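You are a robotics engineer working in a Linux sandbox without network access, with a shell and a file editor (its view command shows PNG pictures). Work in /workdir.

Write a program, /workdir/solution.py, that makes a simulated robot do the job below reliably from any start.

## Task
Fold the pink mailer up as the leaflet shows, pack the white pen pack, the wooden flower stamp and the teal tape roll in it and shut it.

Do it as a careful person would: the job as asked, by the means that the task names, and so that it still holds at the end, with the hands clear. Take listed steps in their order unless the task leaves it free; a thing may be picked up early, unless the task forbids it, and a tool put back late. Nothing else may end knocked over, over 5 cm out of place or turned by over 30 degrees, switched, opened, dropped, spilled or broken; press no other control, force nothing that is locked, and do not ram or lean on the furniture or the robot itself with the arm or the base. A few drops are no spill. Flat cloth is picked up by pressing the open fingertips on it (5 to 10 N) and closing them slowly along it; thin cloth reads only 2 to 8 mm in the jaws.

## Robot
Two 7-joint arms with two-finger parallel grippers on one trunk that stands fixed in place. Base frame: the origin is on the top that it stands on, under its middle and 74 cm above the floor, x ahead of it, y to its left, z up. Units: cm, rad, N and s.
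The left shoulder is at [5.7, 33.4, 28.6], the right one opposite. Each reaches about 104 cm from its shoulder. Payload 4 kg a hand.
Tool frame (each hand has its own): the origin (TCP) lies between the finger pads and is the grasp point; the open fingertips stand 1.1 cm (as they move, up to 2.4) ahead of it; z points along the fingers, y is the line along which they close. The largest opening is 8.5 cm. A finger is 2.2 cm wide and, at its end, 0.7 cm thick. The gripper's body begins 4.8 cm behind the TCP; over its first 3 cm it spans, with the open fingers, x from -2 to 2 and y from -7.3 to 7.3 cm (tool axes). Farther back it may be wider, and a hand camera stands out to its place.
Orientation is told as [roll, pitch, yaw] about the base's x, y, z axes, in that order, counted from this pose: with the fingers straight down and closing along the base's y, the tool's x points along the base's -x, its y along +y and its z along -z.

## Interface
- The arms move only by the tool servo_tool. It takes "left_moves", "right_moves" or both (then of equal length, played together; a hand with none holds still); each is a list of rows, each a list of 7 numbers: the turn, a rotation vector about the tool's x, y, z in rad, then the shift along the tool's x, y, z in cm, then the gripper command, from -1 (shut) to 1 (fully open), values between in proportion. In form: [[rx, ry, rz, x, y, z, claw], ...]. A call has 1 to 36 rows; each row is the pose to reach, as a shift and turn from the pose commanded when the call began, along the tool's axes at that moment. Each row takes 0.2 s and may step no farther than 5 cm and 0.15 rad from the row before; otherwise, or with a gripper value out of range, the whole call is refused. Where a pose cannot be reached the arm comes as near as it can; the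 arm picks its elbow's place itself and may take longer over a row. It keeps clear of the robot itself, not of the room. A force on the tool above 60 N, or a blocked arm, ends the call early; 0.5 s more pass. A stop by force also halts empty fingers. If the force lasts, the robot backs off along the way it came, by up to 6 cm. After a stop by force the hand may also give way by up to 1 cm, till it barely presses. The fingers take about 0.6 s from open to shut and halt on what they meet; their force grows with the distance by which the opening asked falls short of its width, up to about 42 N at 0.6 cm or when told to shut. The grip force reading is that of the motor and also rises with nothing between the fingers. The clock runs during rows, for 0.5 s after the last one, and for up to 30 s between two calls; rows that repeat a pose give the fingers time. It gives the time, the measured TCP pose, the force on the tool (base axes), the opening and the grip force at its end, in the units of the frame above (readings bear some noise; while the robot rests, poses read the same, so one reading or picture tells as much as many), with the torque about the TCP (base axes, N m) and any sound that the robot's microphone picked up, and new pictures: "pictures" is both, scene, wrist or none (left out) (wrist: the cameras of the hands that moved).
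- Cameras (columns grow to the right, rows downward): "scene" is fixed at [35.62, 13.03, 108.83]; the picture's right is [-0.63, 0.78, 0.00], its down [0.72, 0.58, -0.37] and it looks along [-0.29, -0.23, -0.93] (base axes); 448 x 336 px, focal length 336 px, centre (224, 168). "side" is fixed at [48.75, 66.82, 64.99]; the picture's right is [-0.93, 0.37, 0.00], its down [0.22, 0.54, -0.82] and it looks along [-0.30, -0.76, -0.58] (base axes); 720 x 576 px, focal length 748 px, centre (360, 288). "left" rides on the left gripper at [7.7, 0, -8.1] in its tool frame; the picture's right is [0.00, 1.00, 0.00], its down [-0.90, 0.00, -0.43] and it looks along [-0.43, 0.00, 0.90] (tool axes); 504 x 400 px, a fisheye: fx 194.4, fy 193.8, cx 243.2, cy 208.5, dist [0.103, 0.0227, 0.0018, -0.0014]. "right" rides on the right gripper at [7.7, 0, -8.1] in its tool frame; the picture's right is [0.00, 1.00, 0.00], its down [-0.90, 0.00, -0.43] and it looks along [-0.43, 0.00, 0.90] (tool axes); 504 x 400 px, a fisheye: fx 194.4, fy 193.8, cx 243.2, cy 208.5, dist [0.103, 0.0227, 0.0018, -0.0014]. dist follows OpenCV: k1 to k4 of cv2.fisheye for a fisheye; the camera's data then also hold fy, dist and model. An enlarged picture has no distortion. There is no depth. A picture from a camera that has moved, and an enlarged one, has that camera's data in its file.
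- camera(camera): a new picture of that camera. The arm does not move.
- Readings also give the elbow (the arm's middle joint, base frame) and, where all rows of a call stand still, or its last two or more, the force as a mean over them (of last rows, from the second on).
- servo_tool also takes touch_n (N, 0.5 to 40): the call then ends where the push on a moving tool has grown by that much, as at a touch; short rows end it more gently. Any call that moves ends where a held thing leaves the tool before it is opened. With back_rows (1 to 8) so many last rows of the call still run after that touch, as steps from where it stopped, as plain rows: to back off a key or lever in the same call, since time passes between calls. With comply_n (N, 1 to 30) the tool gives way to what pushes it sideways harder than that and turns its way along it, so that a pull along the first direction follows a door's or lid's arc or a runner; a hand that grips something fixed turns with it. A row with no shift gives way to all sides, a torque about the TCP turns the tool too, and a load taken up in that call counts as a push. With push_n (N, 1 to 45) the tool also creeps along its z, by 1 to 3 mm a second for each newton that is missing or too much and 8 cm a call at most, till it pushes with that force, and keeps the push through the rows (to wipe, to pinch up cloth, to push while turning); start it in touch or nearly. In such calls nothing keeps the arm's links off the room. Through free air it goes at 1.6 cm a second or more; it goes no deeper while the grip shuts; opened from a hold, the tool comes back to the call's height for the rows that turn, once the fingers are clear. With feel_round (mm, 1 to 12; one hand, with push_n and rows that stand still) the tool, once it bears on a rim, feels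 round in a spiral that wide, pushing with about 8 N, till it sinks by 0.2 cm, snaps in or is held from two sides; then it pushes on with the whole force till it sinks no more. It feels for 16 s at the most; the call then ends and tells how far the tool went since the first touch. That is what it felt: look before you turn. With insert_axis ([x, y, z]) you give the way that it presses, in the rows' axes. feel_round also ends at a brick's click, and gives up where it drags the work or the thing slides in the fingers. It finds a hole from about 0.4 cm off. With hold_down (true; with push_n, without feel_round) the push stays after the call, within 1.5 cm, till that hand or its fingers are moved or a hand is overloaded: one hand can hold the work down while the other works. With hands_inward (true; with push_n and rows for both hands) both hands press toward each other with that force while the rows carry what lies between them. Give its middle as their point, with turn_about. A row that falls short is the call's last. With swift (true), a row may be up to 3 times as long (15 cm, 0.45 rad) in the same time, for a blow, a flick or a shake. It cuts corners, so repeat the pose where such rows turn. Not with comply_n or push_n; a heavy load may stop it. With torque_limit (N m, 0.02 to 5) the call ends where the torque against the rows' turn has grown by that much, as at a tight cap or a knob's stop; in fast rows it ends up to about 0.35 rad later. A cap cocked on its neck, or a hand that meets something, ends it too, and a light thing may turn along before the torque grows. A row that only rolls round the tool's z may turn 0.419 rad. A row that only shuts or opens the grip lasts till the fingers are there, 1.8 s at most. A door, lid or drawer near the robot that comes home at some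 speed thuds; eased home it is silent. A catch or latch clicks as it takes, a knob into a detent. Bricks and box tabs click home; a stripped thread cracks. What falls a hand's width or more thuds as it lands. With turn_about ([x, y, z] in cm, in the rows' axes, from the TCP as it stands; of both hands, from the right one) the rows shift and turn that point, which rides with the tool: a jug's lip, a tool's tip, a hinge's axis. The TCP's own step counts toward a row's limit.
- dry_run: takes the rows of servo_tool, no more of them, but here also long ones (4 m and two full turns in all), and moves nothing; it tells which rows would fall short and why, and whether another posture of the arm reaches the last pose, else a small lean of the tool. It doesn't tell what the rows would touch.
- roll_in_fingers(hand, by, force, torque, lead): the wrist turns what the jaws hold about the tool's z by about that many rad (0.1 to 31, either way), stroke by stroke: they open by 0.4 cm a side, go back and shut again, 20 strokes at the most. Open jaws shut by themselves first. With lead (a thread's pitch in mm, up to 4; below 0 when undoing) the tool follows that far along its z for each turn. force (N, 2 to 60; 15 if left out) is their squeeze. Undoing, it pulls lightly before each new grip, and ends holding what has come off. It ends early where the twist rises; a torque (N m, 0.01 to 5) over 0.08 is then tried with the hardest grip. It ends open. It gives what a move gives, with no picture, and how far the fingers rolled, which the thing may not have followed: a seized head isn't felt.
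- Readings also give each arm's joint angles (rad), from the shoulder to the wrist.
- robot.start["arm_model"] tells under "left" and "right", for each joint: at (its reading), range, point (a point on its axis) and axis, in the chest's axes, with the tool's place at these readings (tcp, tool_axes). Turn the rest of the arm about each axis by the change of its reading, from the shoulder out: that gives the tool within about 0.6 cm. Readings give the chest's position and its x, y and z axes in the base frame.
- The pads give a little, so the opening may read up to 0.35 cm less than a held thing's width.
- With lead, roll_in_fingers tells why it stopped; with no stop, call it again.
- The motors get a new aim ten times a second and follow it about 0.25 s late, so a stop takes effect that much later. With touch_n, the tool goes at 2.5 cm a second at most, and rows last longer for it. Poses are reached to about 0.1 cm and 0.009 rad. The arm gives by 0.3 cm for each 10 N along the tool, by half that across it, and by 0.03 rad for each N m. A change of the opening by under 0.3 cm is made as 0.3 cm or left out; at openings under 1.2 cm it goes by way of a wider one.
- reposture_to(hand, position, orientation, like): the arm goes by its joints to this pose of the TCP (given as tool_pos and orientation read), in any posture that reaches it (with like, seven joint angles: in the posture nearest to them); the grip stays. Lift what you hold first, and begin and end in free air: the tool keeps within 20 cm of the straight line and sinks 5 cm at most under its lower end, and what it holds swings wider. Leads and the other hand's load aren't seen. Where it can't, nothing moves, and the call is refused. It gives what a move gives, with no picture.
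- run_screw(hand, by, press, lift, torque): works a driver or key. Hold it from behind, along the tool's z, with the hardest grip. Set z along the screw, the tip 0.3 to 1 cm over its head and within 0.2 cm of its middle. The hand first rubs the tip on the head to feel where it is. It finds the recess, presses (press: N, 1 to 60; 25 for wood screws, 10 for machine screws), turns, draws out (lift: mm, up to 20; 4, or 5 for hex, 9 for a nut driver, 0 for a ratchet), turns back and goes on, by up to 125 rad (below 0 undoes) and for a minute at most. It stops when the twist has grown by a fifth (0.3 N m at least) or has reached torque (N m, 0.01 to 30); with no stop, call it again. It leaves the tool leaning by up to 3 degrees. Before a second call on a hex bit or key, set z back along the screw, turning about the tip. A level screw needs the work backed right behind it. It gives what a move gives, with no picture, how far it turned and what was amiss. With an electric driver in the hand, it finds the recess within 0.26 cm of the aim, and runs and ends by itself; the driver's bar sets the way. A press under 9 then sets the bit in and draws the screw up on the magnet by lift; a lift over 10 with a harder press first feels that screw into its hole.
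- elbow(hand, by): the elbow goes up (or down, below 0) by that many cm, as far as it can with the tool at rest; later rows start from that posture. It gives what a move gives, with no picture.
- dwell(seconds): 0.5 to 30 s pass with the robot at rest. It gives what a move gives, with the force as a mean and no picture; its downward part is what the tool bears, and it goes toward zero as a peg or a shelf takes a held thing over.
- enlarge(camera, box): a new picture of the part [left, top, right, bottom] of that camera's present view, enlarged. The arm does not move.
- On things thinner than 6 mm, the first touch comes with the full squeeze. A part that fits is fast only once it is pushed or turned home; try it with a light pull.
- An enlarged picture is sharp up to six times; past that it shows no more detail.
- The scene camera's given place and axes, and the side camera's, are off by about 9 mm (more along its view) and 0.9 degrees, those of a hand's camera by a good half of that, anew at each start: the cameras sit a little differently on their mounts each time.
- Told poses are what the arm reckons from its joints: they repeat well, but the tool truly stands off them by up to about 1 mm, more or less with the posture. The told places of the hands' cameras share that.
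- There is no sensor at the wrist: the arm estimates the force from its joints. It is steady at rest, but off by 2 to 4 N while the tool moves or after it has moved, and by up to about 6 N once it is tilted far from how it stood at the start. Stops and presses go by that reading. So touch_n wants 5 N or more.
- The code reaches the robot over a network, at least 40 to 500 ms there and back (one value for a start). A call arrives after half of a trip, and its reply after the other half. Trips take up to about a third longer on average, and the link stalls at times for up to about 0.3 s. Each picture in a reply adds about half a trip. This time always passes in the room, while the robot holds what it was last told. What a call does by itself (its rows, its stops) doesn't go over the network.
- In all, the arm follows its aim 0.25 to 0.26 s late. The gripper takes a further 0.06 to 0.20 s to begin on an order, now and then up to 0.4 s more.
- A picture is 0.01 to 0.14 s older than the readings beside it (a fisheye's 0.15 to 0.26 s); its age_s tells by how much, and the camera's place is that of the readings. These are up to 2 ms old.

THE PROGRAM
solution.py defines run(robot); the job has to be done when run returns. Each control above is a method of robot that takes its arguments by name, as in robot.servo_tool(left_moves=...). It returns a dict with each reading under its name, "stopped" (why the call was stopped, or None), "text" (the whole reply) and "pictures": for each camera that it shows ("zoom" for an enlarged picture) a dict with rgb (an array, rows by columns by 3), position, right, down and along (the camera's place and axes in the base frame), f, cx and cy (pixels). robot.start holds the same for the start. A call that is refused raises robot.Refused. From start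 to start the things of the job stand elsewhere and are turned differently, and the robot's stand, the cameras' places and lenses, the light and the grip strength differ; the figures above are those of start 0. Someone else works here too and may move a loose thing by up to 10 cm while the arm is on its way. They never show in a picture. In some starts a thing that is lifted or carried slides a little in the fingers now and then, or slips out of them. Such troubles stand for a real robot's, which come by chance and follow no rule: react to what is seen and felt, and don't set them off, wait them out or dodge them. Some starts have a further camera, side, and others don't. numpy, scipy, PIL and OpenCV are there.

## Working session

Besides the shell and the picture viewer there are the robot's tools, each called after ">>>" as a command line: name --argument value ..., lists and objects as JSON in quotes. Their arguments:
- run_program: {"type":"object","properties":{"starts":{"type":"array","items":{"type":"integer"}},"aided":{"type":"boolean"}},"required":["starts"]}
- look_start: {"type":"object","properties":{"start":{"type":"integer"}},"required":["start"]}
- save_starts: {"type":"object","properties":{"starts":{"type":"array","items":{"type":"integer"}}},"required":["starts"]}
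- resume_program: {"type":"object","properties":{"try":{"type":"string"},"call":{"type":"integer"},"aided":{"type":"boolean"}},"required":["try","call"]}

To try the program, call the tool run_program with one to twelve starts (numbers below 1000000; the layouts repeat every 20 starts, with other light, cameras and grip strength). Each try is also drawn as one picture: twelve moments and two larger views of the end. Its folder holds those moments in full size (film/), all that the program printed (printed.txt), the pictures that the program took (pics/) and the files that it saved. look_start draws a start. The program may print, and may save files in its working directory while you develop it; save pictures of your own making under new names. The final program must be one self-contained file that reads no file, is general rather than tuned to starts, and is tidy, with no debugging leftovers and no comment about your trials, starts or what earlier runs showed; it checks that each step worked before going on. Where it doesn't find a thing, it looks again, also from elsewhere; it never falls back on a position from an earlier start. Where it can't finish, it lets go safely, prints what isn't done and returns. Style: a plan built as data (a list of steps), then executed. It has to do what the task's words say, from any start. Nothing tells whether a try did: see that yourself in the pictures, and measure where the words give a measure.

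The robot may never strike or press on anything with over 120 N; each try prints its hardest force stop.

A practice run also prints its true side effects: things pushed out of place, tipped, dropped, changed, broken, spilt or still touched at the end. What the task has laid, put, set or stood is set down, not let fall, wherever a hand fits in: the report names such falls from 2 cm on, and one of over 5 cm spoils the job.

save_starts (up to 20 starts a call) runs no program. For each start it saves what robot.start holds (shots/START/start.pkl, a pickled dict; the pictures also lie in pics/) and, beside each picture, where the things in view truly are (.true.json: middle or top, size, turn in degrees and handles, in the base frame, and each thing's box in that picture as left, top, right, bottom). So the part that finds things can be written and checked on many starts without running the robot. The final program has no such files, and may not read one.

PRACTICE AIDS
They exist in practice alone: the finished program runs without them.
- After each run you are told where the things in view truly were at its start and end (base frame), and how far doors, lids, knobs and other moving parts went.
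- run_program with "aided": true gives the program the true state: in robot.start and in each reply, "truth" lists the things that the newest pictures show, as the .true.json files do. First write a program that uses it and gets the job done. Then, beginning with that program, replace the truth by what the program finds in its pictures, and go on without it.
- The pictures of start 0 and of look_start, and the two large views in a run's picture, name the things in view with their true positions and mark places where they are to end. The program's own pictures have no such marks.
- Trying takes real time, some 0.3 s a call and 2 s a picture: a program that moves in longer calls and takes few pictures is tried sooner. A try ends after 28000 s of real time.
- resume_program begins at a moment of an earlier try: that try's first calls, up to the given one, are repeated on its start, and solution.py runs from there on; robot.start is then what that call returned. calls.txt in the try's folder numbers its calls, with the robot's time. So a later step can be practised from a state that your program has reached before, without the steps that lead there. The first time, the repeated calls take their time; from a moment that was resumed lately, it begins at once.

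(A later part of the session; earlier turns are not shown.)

```bash
cd /workdir && cat src/e_eyes.py
```

```text
# ---------------------------------------------------------------- eyes

CAMERAS = ("scene", "side", *HANDS)
Fit = namedtuple("Fit", "state doubt support errors trust")


def sample(image, pixels):
    """The image's values at these places, and zero outside it."""
    return cv2.remap(image, (pixels - 0.5).astype(np.float32), None, cv2.INTER_LINEAR)


class View:
    """One picture. Its camera's error is a shift and a turn in the axes of the camera's mount."""

    def __init__(self, camera, picture, mount=np.eye(3)):
        self.index, self.picture, self.mount = CAMERAS.index(camera), picture, mount
        self.maps = {}
        self.correct(np.zeros((len(CAMERAS), 6)))

    def correct(self, errors):
        error = errors[self.index]
        self.eye = vec(*self.picture["position"]) + self.mount @ error[:3]
        self.axes = turn(self.mount @ error[3:]) @ np.array([self.picture[k] for k in ("right", "down", "along")]).T
        return self

    def project(self, points):
        c, d = self.picture, (points - self.eye) @ self.axes
        if c.get("model") == "fisheye":
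            r = np.hypot(d[..., 0], d[..., 1]) + 1e-9
            angle = np.arctan2(r, np.maximum(d[..., 2], 0))
            scale = angle * np.polyval([*c["dist"][::-1], 1], angle ** 2) / r * np.where(angle < 1.08, 1, 9)
        else:
            scale = 1 / np.maximum(d[..., 2], 1)
        return d[..., :2] * scale[..., None] * (c["f"], c.get("fy", c["f"])) + (c["cx"], c["cy"])

    def map(self, shape):
        """How much each pixel looks like the shape's colour, and how that changes to the right and down."""
        if shape not in self.maps:
            rgb = cv2.GaussianBlur(np.asarray(self.picture["rgb"], np.float32), (0, 0), 0.7)
            like = shape.colour(*cv2.split(rgb))
            slope = [ndimage.gaussian_filter(like, 1.0, order) for order in ((0, 1), (1, 0))]
            self.maps[shape] = like, np.dstack(slope)
        return self.maps[shape]

    def match(self, shape, parts, span):
        """Pair outline points with the places, within that span, where the shape's colour ends.

        Gives for each pair the part, the point in it, the pixel, the outward direction and the size of a pixel.
        """
        owner, local, outward = rim(parts, self.eye)
        points = placed(parts, owner, local)
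        pixel = self.project(points)
        ahead, out = (self.project(placed(parts, owner, local + 0.05 * d)) - pixel for d in (np.cross(Z, outward), outward))
        normal = ahead[:, ::-1] * (1, -1) / (np.linalg.norm(ahead, axis=1, keepdims=True) + 1e-9)
        normal *= np.sign((normal * out).sum(1))[:, None]
        size = np.linalg.norm(points - self.eye, axis=1) / self.picture["f"]
        line, stride = np.arange(-20, 21), np.maximum(span / size, 2.5) / 20
        slope = sample(self.map(shape)[1], pixel[:, None] + (stride[:, None] * line)[..., None] * normal[:, None])
        drop = -np.einsum("nkc,nc->nk", slope, normal)
        askew = np.abs(np.einsum("nkc,nc->nk", slope, normal[:, ::-1] * (1, -1)))
        before, here, after = drop[:, :-2], drop[:, 1:-1], drop[:, 2:]
        worth = (here > before) * (here >= after) * (here > 0.1) * (here > 2.2 * askew[:, 1:-1]) * np.minimum(here, 0.3)
        best = np.arange(len(owner)), (worth * (1 - (line[1:-1] / 26) ** 2)).argmax(1)
        found = worth[best] > 0
        offset = line[1:-1][best[1]] + (after - before)[best] / np.maximum(4 * here - 2 * (before + after), 1e-9)[best]
        target = pixel + (stride * offset)[:, None] * normal
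        return owner[found], local[found], target[found], normal[found], size[found]


def support(views, shape, state, span=0.2):
    """The number of outline points that the views bear out. An edge that two parts claim counts for the first alone."""
    parts, total = shape.parts(state), 0
    for view in views:
        owner, _, pixel, normal, size = view.match(shape, parts, span)
        shared = (np.linalg.norm(pixel[:, None] - pixel, axis=2) * size < 0.45) & (normal @ normal.T > 0.8)
        total += int((~(shared & (owner[:, None] < owner)).any(0)).sum())
    return total


def certainty(views, thing, state):
    """Roughly the number of views that bear out a thing's whole outline."""
    return sum((support([view], thing, state) / len(thing.plate.edge)) ** 2 for view in views)


class Eyes:
    """Takes pictures, fits shapes to them, and learns how far each camera is off its told place."""

    def __init__(self, arms):
        self.arms = arms
        self.fixed = {name: View(name, picture) for name, picture in arms.robot.start["pictures"].items() if name in CAMERAS[:2]}
        self.errors = np.zeros((len(CAMERAS), 6))
        self.trust = np.diag(np.repeat([1.0, 0.7, 1.0, 0.7, 0.4, 0.4, 0.4, 0.4], 3) ** -2)

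    def look(self, point, radius, hands=HANDS):
        """Views of what lies within that radius of a point, from the fixed cameras and those of these hands."""
        views = []
        for name, view in self.fixed.items():
            full = vec(*view.picture["rgb"].shape[1::-1])
            part = np.clip(2 * radius * view.picture["f"] / np.linalg.norm(point - view.eye) / full[1], 1 / 6, 1)
            corner = np.clip(view.correct(self.errors).project(point) - part * full / 2, 0, (1 - part) * full)
            reply = self.arms.call("enlarge", camera=name, box=[int(k) for k in (*corner, *(corner + part * full))])
            views.append(View(name, reply["pictures"]["zoom"]).correct(self.errors))
        return [*views, *map(self.glance, hands)]

    def glance(self, hand):
        picture = self.arms.call("camera", camera=hand)["pictures"][hand]
        return View(hand, picture, self.arms.measured(hand).R).correct(self.errors)

    @staticmethod
    def search(views, shape, state, radius, turns, cell=0.5, count=1):
        """So many states, shifted within that radius and turned by one of these angles, that best cover the shape's colour.

        A shape of one piece has to stand out from what lies round it on every side.
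        """
        parts = shape.parts({**state, "x": 0, "y": 0})
        points = np.concatenate([plate.face @ R.T + t for plate, R, t in parts])
        around = np.concatenate([plate.around @ R.T + t for plate, R, t in parts])
        n, margin = int(radius / cell), int(np.hypot(*around.T[:2]).max() / cell) + 1
        steps = np.arange(-n - margin, n + margin + 1) * cell
        grid = np.stack(np.meshgrid(state["x"] + steps, state["y"] + steps, 0, indexing="ij"), -1)[:, :, 0]
        levels = np.round(points[:, 2] / 1.5)
        layers = {k: np.array([sample(view.map(shape)[0], view.project(grid + Z * points[levels == k, 2].mean())) for view in views])
                  for k in set(levels)}

        def colour(point, level):
            i, j = np.round(point[:2] / cell).astype(int) + margin
            return layers[level][:, i:i + 2 * n + 1, j:j + 2 * n + 1]

        scores = np.zeros((len(turns), 2 * n + 1, 2 * n + 1))
        for k, angle in enumerate(turns):
            pairs = zip(points @ turn(-Z * angle), around @ turn(-Z * angle), levels)
            if len(parts) > 1:
                scores[k] = sum(colour(point, level) for point, _, level in pairs).sum(0)
            else:
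                contrast = sum(np.tanh(2.5 * (colour(point, level) - colour(beside, level))) for point, beside, level in pairs)
                scores[k] = (contrast ** 3).sum(0)
        top = scores.max(0)
        peaks = sorted(zip(*np.nonzero(top == ndimage.maximum_filter(top, 9))), key=lambda ij: -top[ij])[:count]
        return [{**state, "x": state["x"] + (i - n) * cell, "y": state["y"] + (j - n) * cell,
                 "yaw": state["yaw"] + turns[scores[:, i, j].argmax()]} for i, j in peaks]

    def spot(self, views, thing, state, radius, rise=0.15):
        """The state of a thing that lies within that radius, and about that rise, of where this state has it."""
        def best_of(guesses):
            fits = [self.fit(views, thing, guess, {"x": 2, "y": 2, "z": rise, "yaw": 10}, 0.9) for guess in guesses]
            return max(fits, key=lambda fit: certainty(views, thing, fit.state))

        rough = best_of([state, *self.search(views, thing, state, radius, thing.turns, count=4)]).state
        return best_of({**rough, "yaw": rough["yaw"] + angle} for angle in (0, 45, 90, 135)).state

    @staticmethod
    def sweep(views, shape, state, name):
        """The state with that fold at the angle that the views bear out best. In doubt it stays as it is."""
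        def worth(angle):
            return support(views, shape, {**state, name: angle}, 0.35) - min(abs(angle - state[name]) / 2, 14)

        return {**state, name: max([state[name], *np.arange(-15, 111, 2.5)], key=worth)}

    def fit(self, views, shape, state, doubt, span=1.5, learn=False):
        """Refine the entries of the state that are in doubt by that much, and with learn the cameras' errors too."""
        n = len(doubt)
        prior, trust = vec(*[state.get(k, 0) for k in doubt]), np.diag(vec(*doubt.values()) ** -2)
        if learn:
            prior, trust = np.r_[prior, self.errors.ravel()], linalg.block_diag(trust, self.trust)

        def arrange(x):
            for view in views:
                view.correct(x[n:].reshape(-1, 6) if learn else self.errors)
            return shape.parts({**state, **dict(zip(doubt, x))})

        def misses(x, matches):
            parts = arrange(x)
            return np.concatenate([((view.project(placed(parts, owner, local)) - target) * normal).sum(1) * size
                                   for view, (owner, local, target, normal, size) in zip(views, matches)])

        x = prior
        for span in np.geomspace(span, 0.25, 6):
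            parts = arrange(x)
            matches = [view.match(shape, parts, span) for view in views]
            noise = np.hypot(0.05, 0.5 * np.concatenate([match[-1] for match in matches]))
            miss = misses(x, matches)
            J = np.array([misses(x + 1e-4 * e, matches) - miss for e in np.eye(len(x))]).T / 1e-4
            J[np.abs(J).max(1, initial=0) > 50] = 0
            step = 0 * x
            for _ in range(5):
                weight = 1 / (4 * noise ** 2 * (1 + ((miss + J @ step) / np.hypot(noise, span / 3)) ** 2) ** 2)
                known = J.T @ (weight[:, None] * J) + trust
                step = np.linalg.solve(known, trust @ (prior - x) - J.T @ (weight * miss))
            x = x + step
        arrange(x)
        state, spread = {**state, **dict(zip(doubt, x))}, np.linalg.inv(known)
        cameras = (x[n:].reshape(-1, 6), np.linalg.inv(spread[n:, n:])) if learn else (self.errors, self.trust)
        return Fit(state, dict(zip(doubt, np.sqrt(np.diag(spread)))), support(views, shape, state), *cameras)
```

```bash
cd /workdir && sed -n 1,330p src/m_job.py
```

```text
# ---------------------------------------------------------------- the job

TRIES = 4
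OTHER = {"left": "right", "right": "left"}
WORKER = {1: "left", -1: "right"}
NAIL = vec(-1.1, 0, 0)
SQUEEZE = 0.8
BULK = ((0, 3.6, 1.7, 1.8), (0, -3.6, 1.7, 1.8), (0, 6, -6, 2.5), (0, -6, -6, 2.5), (8.2, 0, -10, 4))
LOOKOUT = {"right": Pose(vec(32, -26, 20), tool(150), FULL), "left": Pose(vec(32, 8, 20), tool(195), FULL)}
ROUND = [Pose(vec(x, y, z), tool(camera), FULL) for x, y, z, camera in ((42, 18, 22, -25), (30, 14, 16, -10), (50, 8, 18, -60), (42, -8, 24, 0))]
PARK = Pose(vec(46, 38, 26), tool(0), FULL)
BENCH = {"crease": (31, -19, 75), "back": (24, -19, 68), 1: (27.6, -19.7, 77.5), -1: (26, -8, 104), "pack": (26, -11, 96)}

Grasp = namedtuple("Grasp", "thing hand flip camera")
Grip = namedtuple("Grip", "width along lean flips cameras")
Berth = namedtuple("Berth", "u v tilt skew lean")
GRIPS = {STAMP: Grip(5.0, 0, -15, (0, 180), [270]),
         TAPE: Grip(4.4, 0, -15, range(0, 360, 15), [270]),
         PEN: Grip(4.4, 4.5, 0, (0, 180), (0, 180))}
BERTHS = {STAMP: Berth(2.8, 2.9, -10, 0, 0), TAPE: Berth(-3.2, 2.65, 10, 0, 0), PEN: Berth(0, -1.6, -13, 4, 9)}


def polar(hinge, outward, angle, radius, behind=0.0):
    """A point on a panel folded by that angle, that far from its hinge and behind its middle plane."""
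    return (hinge + outward * (radius * cos(angle) + behind * sin(angle))
            + Z * (radius * sin(angle) - behind * cos(angle)))


def eased(count):
    """So many shares of a way, close together at its start and end."""
    return sin(np.linspace(0, 90, int(count))) ** 2


def place_of(state):
    return vec(state["x"], state["y"], state["yaw"])


def apart(a, b):
    """Roughly how far a thing's parts move between two places."""
    return np.hypot(np.linalg.norm(vec(*a)[:2] - b[:2]), 0.2 * wrap(a[2] - b[2]))


class Job:
    """The steps of the job, and what is known of the mailer as they go."""

    def __init__(self, robot):
        self.arms = Arms(robot)
        self.eyes = Eyes(self.arms)
        self.state = {"x": 22.0, "y": -5.0, "yaw": 0.0}
        self.locked = set()
        self.pressing = None
        self.pinching = None
        self.carrying = None
        self.unpacked = list(BERTHS)
        self.tried = Counter()

    # ------------------------------------------------------------ poses and small moves

    @property
    def place(self):
        return place_of(self.state)

    def point(self, point, place=None):
        """A point of the mailer in the base frame."""
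        x, y, yaw = self.place if place is None else place
        return vec(x, y, 0) + turn(Z * yaw) @ vec(*point)

    def at(self, point, R, gap=0.0, spot=(0, 0, 0), place=None):
        """The pose that puts a spot of the hand, counted from between its fingertips, on a point of the mailer."""
        place = self.place if place is None else place
        return Pose(self.point(point - R @ (vec(*spot) + Z * reach(gap)), place), turn(Z * place[2]) @ R, gap)

    def local(self, point):
        """A point of the base frame in the mailer's frame."""
        return turn(-Z * self.place[2]) @ (point - self.point(0 * Z))

    def where(self, hand, spot=(0, 0, 0)):
        """Where that spot of a hand is in the mailer's frame."""
        q = self.arms.measured(hand)
        return self.local(q.p + q.R @ (vec(*spot) + Z * reach(q.gap)))

    def swung(self, pose, pivot, rotvec):
        """A pose turned about a point of the mailer."""
        pivot, M = self.point(pivot), turn(turn(Z * self.place[2]) @ rotvec)
        return Pose(pivot + M @ (pose.p - pivot), M @ pose.R, pose.gap)

    def go(self, hand, *poses, **options):
        return self.arms.move({hand: list(poses)}, **options)

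    def rise(self, hand, by, gap=None):
        q = self.arms.aim[hand]
        self.go(hand, Pose(q.p + Z * by, q.R, q.gap if gap is None else gap))

    def withdraw(self, hand, by):
        q = self.arms.aim[hand]
        self.go(hand, q._replace(p=q.p - by * q.R[:, 2]))

    def bearing(self, point, R, gap, above):
        """The pose at which the lowest corner of the spread fingertips is that far above a point."""
        return self.at(vec(*point) + Z * (above + 1.1 * abs(R[2, 0])), R, gap)

    def approach(self, hand, goal, height, **options):
        """Take a hand to a pose near the mailer, and follow the mailer if it has been moved meanwhile."""
        for _ in range(4):
            before = self.place
            self.arms.travel(hand, goal(), height)
            self.observe(**options)
            if apart(before, self.place) < 1.2:
                return
        raise Failed("the mailer does not lie still")

    def press(self, hand, point, R, force, height, gap=FULL, **options):
        """Hold the mailer down at a point with spread fingertips."""
        if self.pressing == hand:
            return
        self.approach(hand, lambda: self.bearing(point, R, gap, 4), height, **options)
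        self.go(hand, *[self.bearing(point, R, gap, z) for z in (2, 0.4, -0.1, -0.4)])
        q = self.arms.aim[hand]
        self.go(hand, *[q] * 4, push_n=force, hold_down=True, insert_axis=(-q.R[2]).tolist())
        self.pressing = hand
        self.observe()

    def release(self):
        """Take the hand that holds the mailer off it."""
        if self.pressing:
            hand, self.pressing = self.pressing, None
            self.rise(hand, 2.5)
            self.arms.aim[hand] = self.arms.measured(hand)._replace(gap=self.arms.aim[hand].gap)
        elif self.pinching:
            hand, self.pinching = self.pinching, None
            self.rise(hand, 0, 3.2)
            self.withdraw(hand, 7)

    def pinch(self, hand, pose):
        """Shut the fingers on a panel."""
        self.go(hand, pose)
        require(0.12 < self.arms.measured(hand).gap < 0.7, "the fingers missed the card")

    def slide(self, goal, *escort):
        """Slide the mailer along the table by its pinched wall. The other hand may come along."""
        shift, spin = (goal - self.place) * (1, 1, 0), wrap(goal[2] - self.place[2])
        paths = {hand: [] for hand in (self.pinching, *escort)}
        for share, hand in product(eased(6 + apart(goal, self.place)), paths):
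            q = self.swung(self.arms.aim[hand], 0 * Z, Z * share * spin)
            paths[hand].append(q._replace(p=q.p + share * shift))
        self.arms.move(paths, laden=True)
        self.state.update(zip(("x", "y", "yaw"), goal))

    def swing_front(self, angle):
        """Turn the pinched front wall about its crease to that angle."""
        q, by = self.arms.aim[self.pinching], angle - self.state["front"]
        self.go(self.pinching, *[self.swung(q, (0, -5.15, 0.1), -X * by * share) for share in eased(abs(by) / 6 + 2)])
        self.state["front"] = angle

    # ------------------------------------------------------------ looking

    def observe(self, expected=(), learn=False, radius=12):
        """Measure the mailer's place, which may be off by that radius, and then the folds that are not locked."""
        state, doubt = {**self.state, **dict(expected)}, {"x": 3, "y": 3, "yaw": 10}
        views = self.eyes.look(self.point((0, 6, 3)), 17 + radius)
        guesses = [state]
        if not (self.pressing or self.pinching):
            for a in range(-180, 180, 45) if radius > 20 else [0]:
                guesses += self.eyes.search(views, Mailer, state, radius, range(a - 24, a + 25, 4), radius / 24)
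        best = max((self.eyes.fit(views, Mailer, g, doubt, radius / 8, learn) for g in guesses), key=lambda f: f.support)
        loose = [name for name in FOLDS if name in state and name not in self.locked]
        if loose:
            state = best.state
            for name in loose:
                if name in (*dict(expected), "back", "lid"):
                    state = self.eyes.sweep(views, Mailer, state, name)
            best = self.eyes.fit(views, Mailer, state, {**doubt, **dict.fromkeys(loose, 4)}, 0.6)
        require(best.support > 150, "the mailer is not to be seen")
        self.state, self.eyes.errors, self.eyes.trust = best.state, best.errors, best.trust
        return best

    def survey(self):
        """Find the flat mailer, and learn the cameras' errors from views of it with the hands in several poses."""
        for hand, pose in LOOKOUT.items():
            self.arms.reposture(hand, pose)
        self.observe(learn=True, radius=32)
        self.arms.go_home("right", tool(self.state["yaw"] - 90))
        self.arms.go_home("left", tool(0))
        self.observe(learn=True)

    # ------------------------------------------------------------ front and back wall

    def hold_floor(self):
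        """Hold the flat floor down, to that side of the other hand which leaves the right shoulder free."""
        self.press("left", (8 if self.state["yaw"] > 90 else -1.5, 0, CARD), tool(270, 0, 12), 32, 16, learn="front" not in self.state)

    def pry_front(self):
        """Raise the front wall by its free edge: a fingertip presses on the edge and follows its arc."""
        hinge, R, length = vec(3, -5.15, CARD / 2), tool(270), 7.25

        def on(angle, radius, shift=0 * Z):
            return self.at(polar(hinge, -Y, angle, radius, CARD / 2) + shift, R, 0, NAIL)

        self.hold_floor()
        self.arms.travel("right", on(0, length + 0.8, 4 * Z), 14)
        self.go("right", *[on(0, length + r, z * Z) for r, z in ((0.8, 3), (0.8, 0.6), (0.8, -0.05), (0.4, -0.05))])
        free, radius = self.arms.force("right"), length - 0.6
        for _ in range(4):
            self.go("right", on(0, radius, -0.05 * Z), step=0.3)
            push = (free - self.arms.force("right")) @ turn(Z * self.place[2]) @ Y
            if push > 11:
                break
            radius -= min(0.45, (14 - push) / 18)
        edge = (hinge - self.where("right", NAIL))[1]
        arc = [on(a, edge - 0.3 * sin(a), Y * (edge - radius) * cos(a)) for a in (1, 3, 6, 10, 15, 20, 26, 33, 40, 48)]
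        self.go("right", *arc)
        self.go("right", on(35, 10))
        self.observe({"front": 26})
        require(self.state["front"] > 15, "the front wall lies flat")

    def crease_back(self):
        """Break the back wall's crease: with that wall held flat, tilt the floor up by the front wall."""
        R = tool(0, 0, -35)
        grip = polar(vec(3.5, -5.15, CARD / 2), -Y, 55, 4.2)
        self.hold_floor()
        under = [self.at((3.5, v, z), R, 4.5, (0, 2.25, 0)) for v, z in ((-15, 2.5), (-13.8, 0.75), (-12.5, 0.75), (-11.5, 0.8))]
        self.arms.travel("right", under[0])
        self.go("right", *under[1:], self.at(grip, R, 4.5), step=1.5)
        self.pinch("right", self.at(grip, R))
        self.release()
        self.pinching, self.state["front"] = "right", 55
        self.slide(BENCH["crease"], "left")
        self.go("left", *[self.at(p, tool(270, 0, 12), FULL) for p in ((self.where("left")[0] + 3.5, 3.5, 8), (12, 3.5, 14))])
        self.arms.go_home("left", tool(165))
        self.arms.travel("left", self.at((10, 8, 14), tool(90), FULL))
        self.press("left", (3, 10, CARD), tool(90), 20, 0)
        flat = self.arms.aim["right"]

        def tilted(angle):
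            return self.swung(self.swung(flat, (0, -5.15, CARD / 2), X * 0.8 * angle), (0, 5.15, CARD / 2), -X * angle)

        self.go("right", *[tilted(a) for a in range(5, 81, 5)], laden=True)
        self.arms.wait(2)
        self.release()
        self.go("left", self.at((3, 14, 22), tool(90)), self.at((-2, 28, 22), tool(90)))
        self.go("right", *[tilted(a) for a in (*range(70, 0, -10), 3, 0)], laden=True)
        self.slide(BENCH["back"])
        self.swing_front(32)
        self.observe({"back": 35})
        self.release()
        require(self.state["back"] > 25, "the back wall lies flat")

    def raise_back(self):
        """Fold the back wall far over the floor, so that it springs back to upright."""
        def on(angle, radius, lean=30, u=0):
            return self.at(polar(vec(u, 5.15, CARD / 2), Y, angle, radius, CARD / 2), tool(90, 0, lean), 0, NAIL)

        R = tool(270, 0, -46)
        self.press("right", (1, -3.4, CARD), R, 25, 8)
        self.arms.travel("left", on(50, 27, 0, -4), 0 if self.where("left")[1] > 20 else 29)
        self.go("left", on(30, 25.5, 0, -4), on(30, 22, 0, -4), on(42, 22.5, 0, -4),
                on(55, 22, 0, -4), on(65, 21, 5, -3), on(80, 20, 15, -2))
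        self.go("left", on(88, 18, 20, -1), on(92, 14, 25), on(95, 10), on(100, 6), step=2)
        self.go("left", *[on(a, 6) for a in (115, 130, 140, 146, 150, 153, 155)])
        self.arms.wait(6)
        self.go("left", *[on(a, 6) for a in (130, 112, 100, 94, 88, 80)], on(65, 7), on(65, 8, 25, 19), on(75, 16, 0, 22))
        self.release()
        self.go("right", self.at((-2, -14, 8), R, FULL))
        self.arms.go_home("left", tool(350))
        self.observe({"front": 33, "back": 85})
        require(self.state["back"] > 68, "the back wall does not stand")

    def hold_front(self, s):
        """Hold the front wall upright with one hand, where the other can work at the end s."""
        hand = OTHER[WORKER[s]]
        if self.pinching == hand:
            return
        if self.pinching:
            self.release()
            self.arms.go_home(WORKER[s], tool(10, 5, 30 * s))

        def on(radius, gap):
            angle = max(self.state["front"], 32)
            point = polar(vec(-6.2 * s, -5.15, 0.1), -Y, angle, radius)
            return self.at(point, turn(X * (90 - angle)) @ tool(90 - 90 * s, -6 * s), gap)

        self.approach(hand, lambda: on(9.5, 3.2), 10 if self.state["front"] < 50 else 14)
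        self.go(hand, on(8.5, 3.2), on(3.8, 3.2))
        self.pinch(hand, on(3.8, 0))
        self.pinching, self.state["front"] = hand, max(self.state["front"], 32)
        self.slide(BENCH[s])
        self.swing_front(90.5)
        self.observe({"front": 90})
        require(self.state["front"] > 84 and apart(self.place, BENCH[s]) < 2, "the front wall is not held upright")

    # ------------------------------------------------------------ the two ends

    def fold_ear(self, s, wall):
        """Fold a wall's ear far inward, so that it springs back to square."""
        hand, side = WORKER[s], 1 if wall == "back" else -1
        self.hold_front(s)

        def on(angle, radius):
            along, ahead = vec(s * cos(angle), -side * sin(angle), 0), vec(-s * sin(angle), -side * cos(angle), 0)
            point = vec(9 * s, 5.55 if side > 0 else -5.15, 1.7) + radius * along - ahead * (0.15 + 1.1 * abs(cos(angle)))
            return self.at(point, tool(270, 48 * s, -0.5 * max(angle - 135, 0) * (side > 0)), 0, (0, 0.75 * s, 0))

        arc = [(-15, 4.1), (5, 3.9), (25, 3.7), (45, 3.4), (70, 3.2), (90, 3.2), (105, 3.4), (120, 3.7), (135, 4), (150, 4.2), (161, 4.2)]
        self.arms.travel(hand, self.at((17 * s, 0, 3), tool(270, 48 * s)), 0 if self.where(hand)[2] < 5 else 14)
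        self.go(hand, on(-22, 7), on(-33, 4.3), *[on(*p) for p in arc])
        self.arms.wait(4)
        self.go(hand, *[on(*p) for p in arc[:4:-1]], *[self.at(p, tool(270, 48 * s)) for p in ((14 * s, 2 * side, 2), (17 * s, 0, 3))])
        self.observe({(wall + " ear", s): 90})
        require(self.state[wall + " ear", s] > 78, "the ear stands out")

    def right_back(self, s):
        """Push the back wall upright by the lid, if it has sunk back."""
        hand, R = WORKER[s], tool(270, 30 * s, 16)
        if self.state["back"] < 84.5:
            self.hold_front(s)
            self.arms.travel(hand, self.at((17 * s, 0, 14), R))
            self.go(hand, *[self.at(p, R) for p in ((13 * s, 1, 18.5), (13 * s, 12, 18.5), (8 * s, 12, 14))])
            self.go(hand, *[self.at((7.5 * s, v, 14), R) for v in (10.5, 9.3, 8.3, 7.3, 6.5, 5.8, 5.3, 5.3, 5.6, 5.9, 6.2, 6.5, 6.8, 7.5, 9)])
            self.go(hand, self.at((13 * s, 9, 18.5), R), self.at((13 * s, 0, 18.5), R))
            self.observe({"back": 86})
        require(self.state["back"] > 82, "the back wall leans back")

    def roll_side(self, s):
        """Fold an end's wall up and its inner wall down over the ears, till the tab clicks into the floor."""
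        hand, holder = WORKER[s], OTHER[WORKER[s]]

        def under(outer, bend, lean, radius=5.3, gap=0.0):
            corner = polar(polar(vec(9.33 * s, -0.5, CARD / 2), X * s, outer, 7.3), X * s, outer + bend / 2, 0.68)
```

```bash
cd /workdir && sed -n 331,650p src/m_job.py; cat src/zz_run.py src/y_starts.py
```

```text
            point = polar(corner, X * s, outer + bend, radius, CARD / 2)
            return self.at(point, tool(270, lean * s), gap, (0, s * (gap / 2 + 0.7), 0))

        def astride(lean, gap, z, tip=22.0, back=0.0):
            return self.at((s * (9.45 + back), tip / 8 - 0.5, z), tool(270, lean * s, -tip), gap, (0, -s * gap / 2, 0))

        self.hold_front(s)
        self.arms.heard, creased = "", self.state.get(("outer", s), 0) > 30
        if creased:
            self.right_back(s)
            self.arms.travel(hand, astride(48, 7.3, 4, 0, 9), 14)
        else:
            lift = [self.swung(self.arms.aim[holder], (-13 * s, 0, 0), -Y * s * a) for a in (0, 0.5, 2, 4.5, 7, 8.5, 9)]
            self.arms.travel(hand, under(10, 0, 40, 10))
            self.go(holder, *lift[1:], laden=True)
            self.go(hand, under(12, 0, 40))
            self.go(holder, *lift[-2::-1], laden=True)
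            self.observe({("outer", s): 12})
            require(self.state["outer", s] > 5, "the finger is not under the wall")
            self.go(hand, under(25, 15, 42), under(45, 28, 45), *[under(60, 42, 48, gap=g) for g in (0, 2, 4, 6, 7.3, 7.3)])
            self.go(hand, astride(48, 7.3, 6, 0, 4))
        self.go(hand, astride(48, 7.3, 4.7, 0, 1.5), astride(48, 7.3, 3, 0))
        for pose in ((38, 6.3, 3, 0), (28, 5.1, 3, 5), (18, 3.8, 3, 10), (9, 2.9, 2.7, 16)):
            self.go(hand, astride(*pose))
        self.go(hand, astride(2, 2.6, 2.3), astride(0, 2.6, 1.9))
        self.go(hand, *[astride(0, gap, z) for gap, z in ((2.2, 2), (1.8, 2.15), (1.4, 2.3), (1, 2.45), (1, 2.6), (1, 2.75))])
        self.go(hand, *[astride(0, 1, z) for z in (2.2, 1.8, 1.5, 1.2)])
        for gap, z in ((0.6, 1.2), (0.6, 0.9), (0.6, 0.6), (1, 0.6), (0.5, 0.6), (0.5, 0.2), (1, 0.2)):
            if "click" in self.arms.heard or self.arms.force(hand)[2] > 40:
                break
            self.go(hand, astride(0, 1, z)._replace(gap=gap))
        self.go(hand, astride(0, 1, 2.2)._replace(gap=3))
        self.rise(hand, 8)
        self.lock(("top", s), ("inner", s))
        self.observe({("outer", s): 90})
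        require(self.state["outer", s] > 84 and ("click" in self.arms.heard or creased), "the wall's tab is not home")
        self.lock("front", "back", ("outer", s), ("front ear", s), ("back ear", s))

    def lock(self, *folds):
        """Take these folds to be square from now on."""
        self.locked.update(folds)
        self.state.update(dict.fromkeys(folds, 89.5))

    # ------------------------------------------------------------ packing

    def set_down(self):
        """Leave the open box where both hands reach into it."""
        self.hold_front(-1)
        self.arms.go_home("right")
        self.slide(BENCH["pack"])
        self.release()
        self.observe()

    def seek(self, thing):
        """Look over the table, from one place after another, till the thing is found. Gives the states of all unpacked things."""
        start, glances = {"x": 30, "y": 8, "z": 0.8, "yaw": 0}, []
        for pose in ROUND:
            self.arms.travel("left", pose, 16)
            views = glances + self.eyes.look(foot_of(start), 34)
            states = {each: self.eyes.spot(views, each, start, 38) for each in self.unpacked}
            if certainty(views, thing, states[thing]) > 0.8:
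                return states
            glances += views[-2:]
        raise Failed(f"the {thing.name} is not to be seen")

    def track(self, hand, thing, state, rise=0.15):
        """Measure a thing anew, with a hand near it. Gives how far it has moved, and the hand's view."""
        views = self.eyes.look(foot_of(state), 16, [hand])
        new = self.eyes.spot(views, thing, state, 12, rise)
        require(certainty(views, thing, new) > 0.35, f"the {thing.name} is not where it was")
        new["yaw"] = state["yaw"] + wrap(2 * (new["yaw"] - state["yaw"])) / 2 * (len(thing.turns) > 1)
        moved = np.abs(outline(thing, new) - outline(thing, state))[:, :2].max()
        state.update(new)
        return moved, views[-1]

    def taking(self, state, grasp, z, gap):
        """The pose of a grasp at its thing, with the fingertips at that height."""
        grip = GRIPS[grasp.thing]
        return self.at((grip.along, 0, z), tool(grasp.camera, 0, grip.lean), gap, place=place_of(state) + Z * grasp.flip)

    def laying(self, grasp, hold, v, z, lean=0.0, gap=None):
        """The pose that has a thing, held at that point of it, that high over its berth.

        The thing is tilted a little, so that the hand clears the walls and the things already packed.
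        """
        grip, berth = GRIPS[grasp.thing], BERTHS[grasp.thing]
        T = turn(Z * berth.skew) @ turn(Y * berth.tilt)
        foot = vec(berth.u, v, CARD + z + grasp.thing.size[0] / 2 * abs(sin(berth.tilt)))
        pose = self.at(foot + T @ hold, turn(X * lean) @ T @ tool(grasp.camera, 0, grip.lean), grip.width)
        return pose._replace(gap=gap or grip.width - SQUEEZE)

    def choose(self, thing, states):
        """The grasp that is easiest on the arm, clear of the other things and the mailer, and has not failed yet."""
        grip, others = GRIPS[thing], [outline(*each) for each in states.items() if each[0] is not thing]
        obstacles = np.concatenate([outline(Mailer, self.state), *others])

        def cost(grasp):
            pose = self.taking(states[thing], grasp, 1.3, grip.width + 2)
            total = self.arms.strain(grasp.hand, pose, self.laying(grasp, grip.along * X, 0, 0)) + 50 * self.tried[grasp]
            for *spot, radius in BULK:
                offset = obstacles - pose.p - pose.R @ spot
                total += 100 * (radius - np.hypot(*offset[offset[:, 2] > -radius].T[:2]).min(initial=radius))
            return total

        return min((Grasp(thing, *way) for way in product(HANDS, grip.flips, grip.cameras)), key=cost)

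    def porch(self, point):
        """A point by way of which a hand gets from that point to the mailer's front, clear of the upright lid."""
        back = turn(Z * self.place[2]) @ Y
        return point - back * max(0, 3 + self.local(point)[1])

    def gripped(self, hand, thing):
        return abs(self.arms.measured(hand).gap - GRIPS[thing].width) < 0.4

    def pack(self, thing):
        """Find a thing, take it and lay it in the box."""
        states = self.seek(thing)
        if (np.abs(self.local(foot_of(states[thing]))[:2]) > (8.5, 5)).any():
            grasp = self.choose(thing, states)
            self.tried[grasp] += 1
            if grasp.hand == "right":
                self.arms.reposture("left", PARK)
            self.lay(thing, states[thing], grasp, self.pick(thing, states[thing], grasp))
            self.arms.go_home(grasp.hand)
        self.unpacked.remove(thing)

    def pick(self, thing, state, grasp):
        """Close in on a thing by stages, anew wherever it is seen to have moved, and grip it. Gives the hand's view of it."""
        hand, width = grasp.hand, GRIPS[thing].width
        above = self.taking(state, grasp, 7.5, FULL)
        self.arms.go_home(hand, above.R)
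        self.arms.travel(hand, above, 15, self.porch(above.p))
        for _ in range(4):
            self.track(hand, thing, state)
            self.arms.travel(hand, self.taking(state, grasp, 3.9, width + 2))
            if self.track(hand, thing, state)[0] < 0.7:
                self.go(hand, self.taking(state, grasp, 3.3, width + 2))
                self.go(hand, self.taking(state, grasp, 0.2, width + 2), touch_n=7, step=0.3)
                ground = self.where(hand)[2] - 1.1 * abs(sin(GRIPS[thing].lean))
                if ground < 1.4:
                    state["z"] = ground
                    grip = self.taking(state, grasp, ground + 0.5, width)
                    self.go(hand, grip._replace(gap=width + 2))
                    self.go(hand, grip._replace(gap=width - SQUEEZE))
                    moved, view = self.track(hand, thing, state, 0.03)
                    if moved < 0.8 and self.gripped(hand, thing):
                        return view
                    self.rise(hand, 0, width + 2)
            self.rise(hand, 7.5 - self.where(hand)[2])
        raise Failed(f"the {thing.name} is not in the fingers")

    def lay(self, thing, state, grasp, view):
        """Carry the gripped thing over the box, see how it has slid in the fingers, and set it down in its berth."""
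        hand, berth, grip = grasp.hand, BERTHS[thing], self.arms.aim[grasp.hand]
        axes, closing = turn(Z * (state["yaw"] + grasp.flip)), grip.R[:, 1]

        def over(*place):
            return self.laying(grasp, (hold - closing * (hold @ closing)) @ axes, *place)

        hold, self.carrying = self.point(self.where(hand)) - foot_of(state), (hand, thing, grip)
        self.go(hand, grip._replace(p=grip.p + 3 * Z), step=1, laden=True)
        self.observe()
        self.arms.travel(hand, over(-1, 9, berth.lean), 14, self.porch(grip.p), laden=True)
        self.observe()
        now = View(hand, {**view.picture, "rgb": self.eyes.glance(hand).picture["rgb"]}, view.mount)
        before, after = (self.eyes.fit([v], thing, state, {"x": 1, "y": 1, "z": 1, "pitch": 5}, 0.9).state for v in (view, now))
        hold = hold + foot_of(before) - foot_of(after)
        Dev.held_log(thing, hand, hold, grip, before, after)
        entry = max(berth.v - 0.5, -0.6)
        self.go(hand, over(entry, 7, berth.lean), over(entry, 3.6, berth.lean), over(berth.v, 2.4), laden=True)
        require(self.gripped(hand, thing), f"the {thing.name} has slipped out")
        self.go(hand, over(berth.v, -0.1), touch_n=12, step=0.3, laden=True)
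        gap, self.carrying = GRIPS[thing].width + 0.6, None
        self.rise(hand, 0, gap)
        q = self.arms.aim[hand]
        way_out = [over(v, z, berth.lean, gap) for v, z in ((max(berth.v - 1, -0.6), 4), (-1, 9), (-3, 10))]
        self.go(hand, q._replace(p=q.p - 2.5 * q.R[:, 2]), *way_out)
        self.observe()
        state.update(zip(("x", "y", "z", "yaw"), (*self.point((berth.u, berth.v, CARD)), self.state["yaw"])))
        with suppress(Failed):
            self.track(hand, thing, state)
        Dev.in_box(thing, state)

    # ------------------------------------------------------------ the lid

    def fold_wing(self, s):
        """Fold a wing of the lid far inward, so that it springs back to square."""
        hand = WORKER[s]

        def on(angle, radius=5.0, z=13.2):
            along, ahead = vec(s * cos(angle), -sin(angle), 0), vec(-s * sin(angle), -cos(angle), 0)
            R = tool(270, 18 * s, -8 - angle / 16)
            back = 0.15 + 1.1 * abs(ahead @ R[:, 0]) + 0.75 * abs(ahead @ R[:, 1])
            return self.at(vec(8.17 * s, 5.35 + 0.6 * max(0, -cos(angle)), z) + radius * along - ahead * back, R)

        if s < 0:
            self.arms.go_home(hand, None, 16)
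            self.hold_front(s)
        else:
            self.hold_rim()
        self.arms.travel(hand, on(-22, 5.5, 18.5), 16)
        self.go(hand, on(-22), *[on(a) for a in np.linspace(0, 153, 14)])
        self.arms.wait(4)
        self.go(hand, *[on(a) for a in np.linspace(153, 60, 9)], on(55, 8))
        self.observe({("wing", s): 90})
        require(self.state["wing", s] > 80, "the wing stands out")

    def hold_rim(self):
        if self.pinching:
            self.release()
            self.go("left", self.at((16, -8, 14), tool(200, 15), 3))
        if not self.pressing:
            self.arms.travel("right", self.at((-13, -0.3, 12), tool(180, -20), 7))
        self.press("right", (-9.7, -0.3, 7.3), tool(180, -20), 30, 0, 7)

    def crease_flap(self):
        """Break the flap's crease by turning it in a pinch."""
        def on(lid, flap, radius=4.3, gap=0.0):
            point = polar(polar(vec(4.5, 5.2, 7.48), Y, 90 + lid, 10.02), Y, 90 + lid + flap, radius)
            return self.at(point, tool(180, 0, -lid - flap), gap)

        self.hold_rim()
        lid, flap = self.state.get("lid", 0), self.state.get("flap", 0)
        self.arms.travel("left", on(lid, flap, 9, 6), 26)
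        self.go("left", on(lid, flap, gap=6))
        self.pinch("left", on(lid, flap))
        self.go("left", *[on(lid + t * (-35 - lid), flap + t * (92 - flap)) for t in np.linspace(0, 1, 11)])
        self.arms.wait(2)
        self.go("left", on(-20, 75), on(-8, 60), on(3, 50))
        self.go("left", on(3, 50, gap=2.5))
        self.go("left", on(3, 50, 9, 2.5), self.at((4.5, 0, 25.4), tool(180, 0, -30)))
        self.observe({"lid": 0, "flap": 49})
        require(self.state["flap"] > 35, "the flap is not creased")

    def shut_lid(self):
        """Cap the ridge between lid and flap with the two fingers, steer the flap in, and press the lid home."""
        gap = 5.0

        def cap(lid, flap, radius, off=0.0):
            R, normal = tool(180, 10, min(0, 34 - lid)), vec(0, cos(lid + flap), sin(lid + flap))
            off += 0.15 + 1.1 * abs(normal @ R[:, 0]) + 0.7 * max(0, normal @ R[:, 1])
            point = polar(polar(vec(1.8, 5.15, 7.48), Y, 90 + lid, 10.02), Y, 90 + lid + flap, radius, off)
            return self.at(point, R, gap, (0, -gap / 2, 0))

        def on_lid(v, z, lean):
            return self.at((1.8, v, z), tool(180, 10, -lean), gap, (0, gap / 2, 0))

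        self.hold_rim()
        self.arms.travel("left", cap(0, 50, 5.4, 3), 27)
        self.go("left", cap(0, 50, 5.2), cap(1, 60, 5.1), cap(3, 70, 5), cap(5, 80, 4.8), cap(8, 90, 4.7), cap(18, 100, 4.6),
                cap(28, 110, 4.5), cap(38, 116, 4.4), cap(46, 116, 4.4), cap(54, 113, 4.3), cap(59, 111, 4.2), step=1)
        self.go("left", on_lid(-1.6, 10.4, 25), on_lid(-2.6, 9, 20), on_lid(-3.3, 8, 15), on_lid(-3.3, 7.5, 15), step=0.7)
        self.arms.wait(4)
        self.go("left", on_lid(-3.3, 9, 15), step=0.4)
        self.rise("left", 9)
        self.release()
        for hand in HANDS:
            self.arms.go_home(hand, None, 18)
        self.state["flap"] = 90
        self.observe({"lid": 90})
        require(self.state["lid"] > 85, "the lid is not shut")

    # ------------------------------------------------------------ mishaps

    def attempt(self, action, *arguments):
        """Do a step. Where it fails, free the hands, look at the mailer from their homes, and try again."""
        for count in range(1, TRIES + 1):
            try:
                if count > 1:
                    self.let_go(keep_hold=count < TRIES)
                    self.observe({name: self.state[name] for name in FOLDS if name in self.state}, radius=8 * count)
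                return action(self, *arguments)
            except Failed as why:
                if count == TRIES:
                    raise
                print(f"Trying again: {why}")

    def let_go(self, keep_hold=False):
        """Put back what is carried and take the hands home. One that holds the front wall upright may stay."""
        if self.carrying:
            hand, thing, grip = self.carrying
            if self.gripped(hand, thing):
                self.arms.travel(hand, grip._replace(p=grip.p + 2.5 * Z), 14, self.porch(grip.p), laden=True)
                self.go(hand, grip, touch_n=6, step=0.3)
            self.carrying = None
        holder = self.pressing or self.pinching
        for hand in sorted(HANDS, key=lambda hand: hand == holder):
            gap = self.arms.measured(hand).gap
            if keep_hold and hand == self.pinching and self.state["front"] > 84 and 0.12 < gap < 0.7:
                continue
            with suppress(Failed):
                if hand == holder:
                    self.release()
                elif gap > self.arms.aim[hand].gap + 0.12:
                    self.rise(hand, 0, min(gap + 2, FULL))
                if np.linalg.norm(self.arms.aim[hand].p[:2] - HOME[hand][:2]) > 3:
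                    self.withdraw(hand, 5)
                self.arms.go_home(hand, None, 28 if self.where(hand)[1] > 4 else 16)
            if self.arms.aim[hand].p[2] > 12:
                self.arms.reposture(hand, Pose(vec(*HOME[hand]), tool(-20 * MIRROR[hand]), self.arms.aim[hand].gap))


ENDS = ((1, "first"), (-1, "second"))
PLAN = [
    ("find the mailer", Job.survey),
    ("pry up the front wall", Job.pry_front),
    ("crease the back wall", Job.crease_back),
    ("stand the back wall up", Job.raise_back),
    *[step for s, end in ENDS for step in (
        (f"hold the front wall up for the {end} end", Job.hold_front, s),
        (f"fold in the {end} front ear", Job.fold_ear, s, "front"),
        (f"fold in the {end} back ear", Job.fold_ear, s, "back"),
        (f"right the back wall for the {end} end", Job.right_back, s),
        (f"roll the {end} side wall over its ears", Job.roll_side, s))],
    ("set the open box ready", Job.set_down),
    *[(f"pack the {thing.name}", Job.pack, thing) for thing in BERTHS],
    *[(f"fold in the {end} wing", Job.fold_wing, -s) for s, end in ENDS],
    ("crease the flap", Job.crease_flap),
    ("shut the lid", Job.shut_lid),
]
SAVED = None; N0 = 0; FIRST = 0; LAST = 99
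def steps(j, first, last=99):
    for k, (what, action, *args) in list(enumerate(PLAN))[first:last + 1]:
        Dev.tag = k; log(f'== {k} {what} #{Dev.n} {j.arms.last["time_s"]:.0f}s'); open(f's{k:02d}_{Dev.n}.state', 'wb').write(dump(j))
        j.attempt(action, *args) if hasattr(j, 'attempt') else action(j, *args)
    log('== END', Dev.n); open(f's99_{Dev.n}.state', 'wb').write(dump(j))
def main(j): steps(j, FIRST, LAST)
def run(robot):
    Dev.upd(robot.start); t0 = _time.time(); Dev.n = N0
    if SAVED:
        robot.start['pictures'] = {c: robot.camera(camera=c)['pictures'][c] for c in ('scene', 'side')}; Dev.n += 2
    j = Job(robot); Dev.job = j
    if SAVED:
        d = _pk.loads(SAVED); vars(j).update(d['job']); j.unpacked = j.unpacked[3 - d.get('left', 3):]; j.eyes.errors, j.eyes.trust = d['errors'], d['trust']; j.arms.aim = {h: Pose(*q) for h, q in d['aim'].items()}; Dev.T = {**d['T'], **Dev.T}
    try:
        main(j)
    except Exception as e:
        log('FAIL', repr(e), [(f.name, f.lineno) for f in _tb.extract_tb(e.__traceback__)][3:8]); zoom(j); zoom(j, 'scene')
    log('real', _time.time() - t0)
STARTS={(264.9, 28.8): 3, (295.3, 8.3): 102, (349.0, 23.6): 23, (461.6, 54.2): 33, (312.9, 34.0): 8, (285.1, 51.3): 42, (327.9, 39.5): 5, (263.0, 33.4): 17, (213.4, 6.5): 62, (308.5, -7.8): 35, (274.1, 44.2): 26, (334.7, 50.2): 27, (330.0, 35.9): 21, (368.6, 30.9): 9, (414.9, 7.9): 2, (365.4, 45.8): 11, (328.1, 32.6): 25, (361.9, 40.6): 13, (281.1, 34.2): 6, (331.9, 30.9): 14, (272.2, 45.4): 19, (360.8, 37.4): 29, (352.8, 41.4): 30, (368.6, 42.6): 24, (320.3, 8.7): 122, (333.3, 33.3): 7, (335.8, 35.6): 0, (409.9, 40.6): 31, (342.9, 42.3): 22, (329.1, 29.6): 10, (370.8, 37.5): 18, (365.6, -8.3): 15, (331.2, 10.5): 32, (420.8, 37.7): 12, (335.0, 37.6): 16, (376.7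, 40.0): 4, (351.8, 30.1): 1, (351.6, 25.8): 28, (367.6, 32.1): 82, (461.6, 39.9): 34}
```

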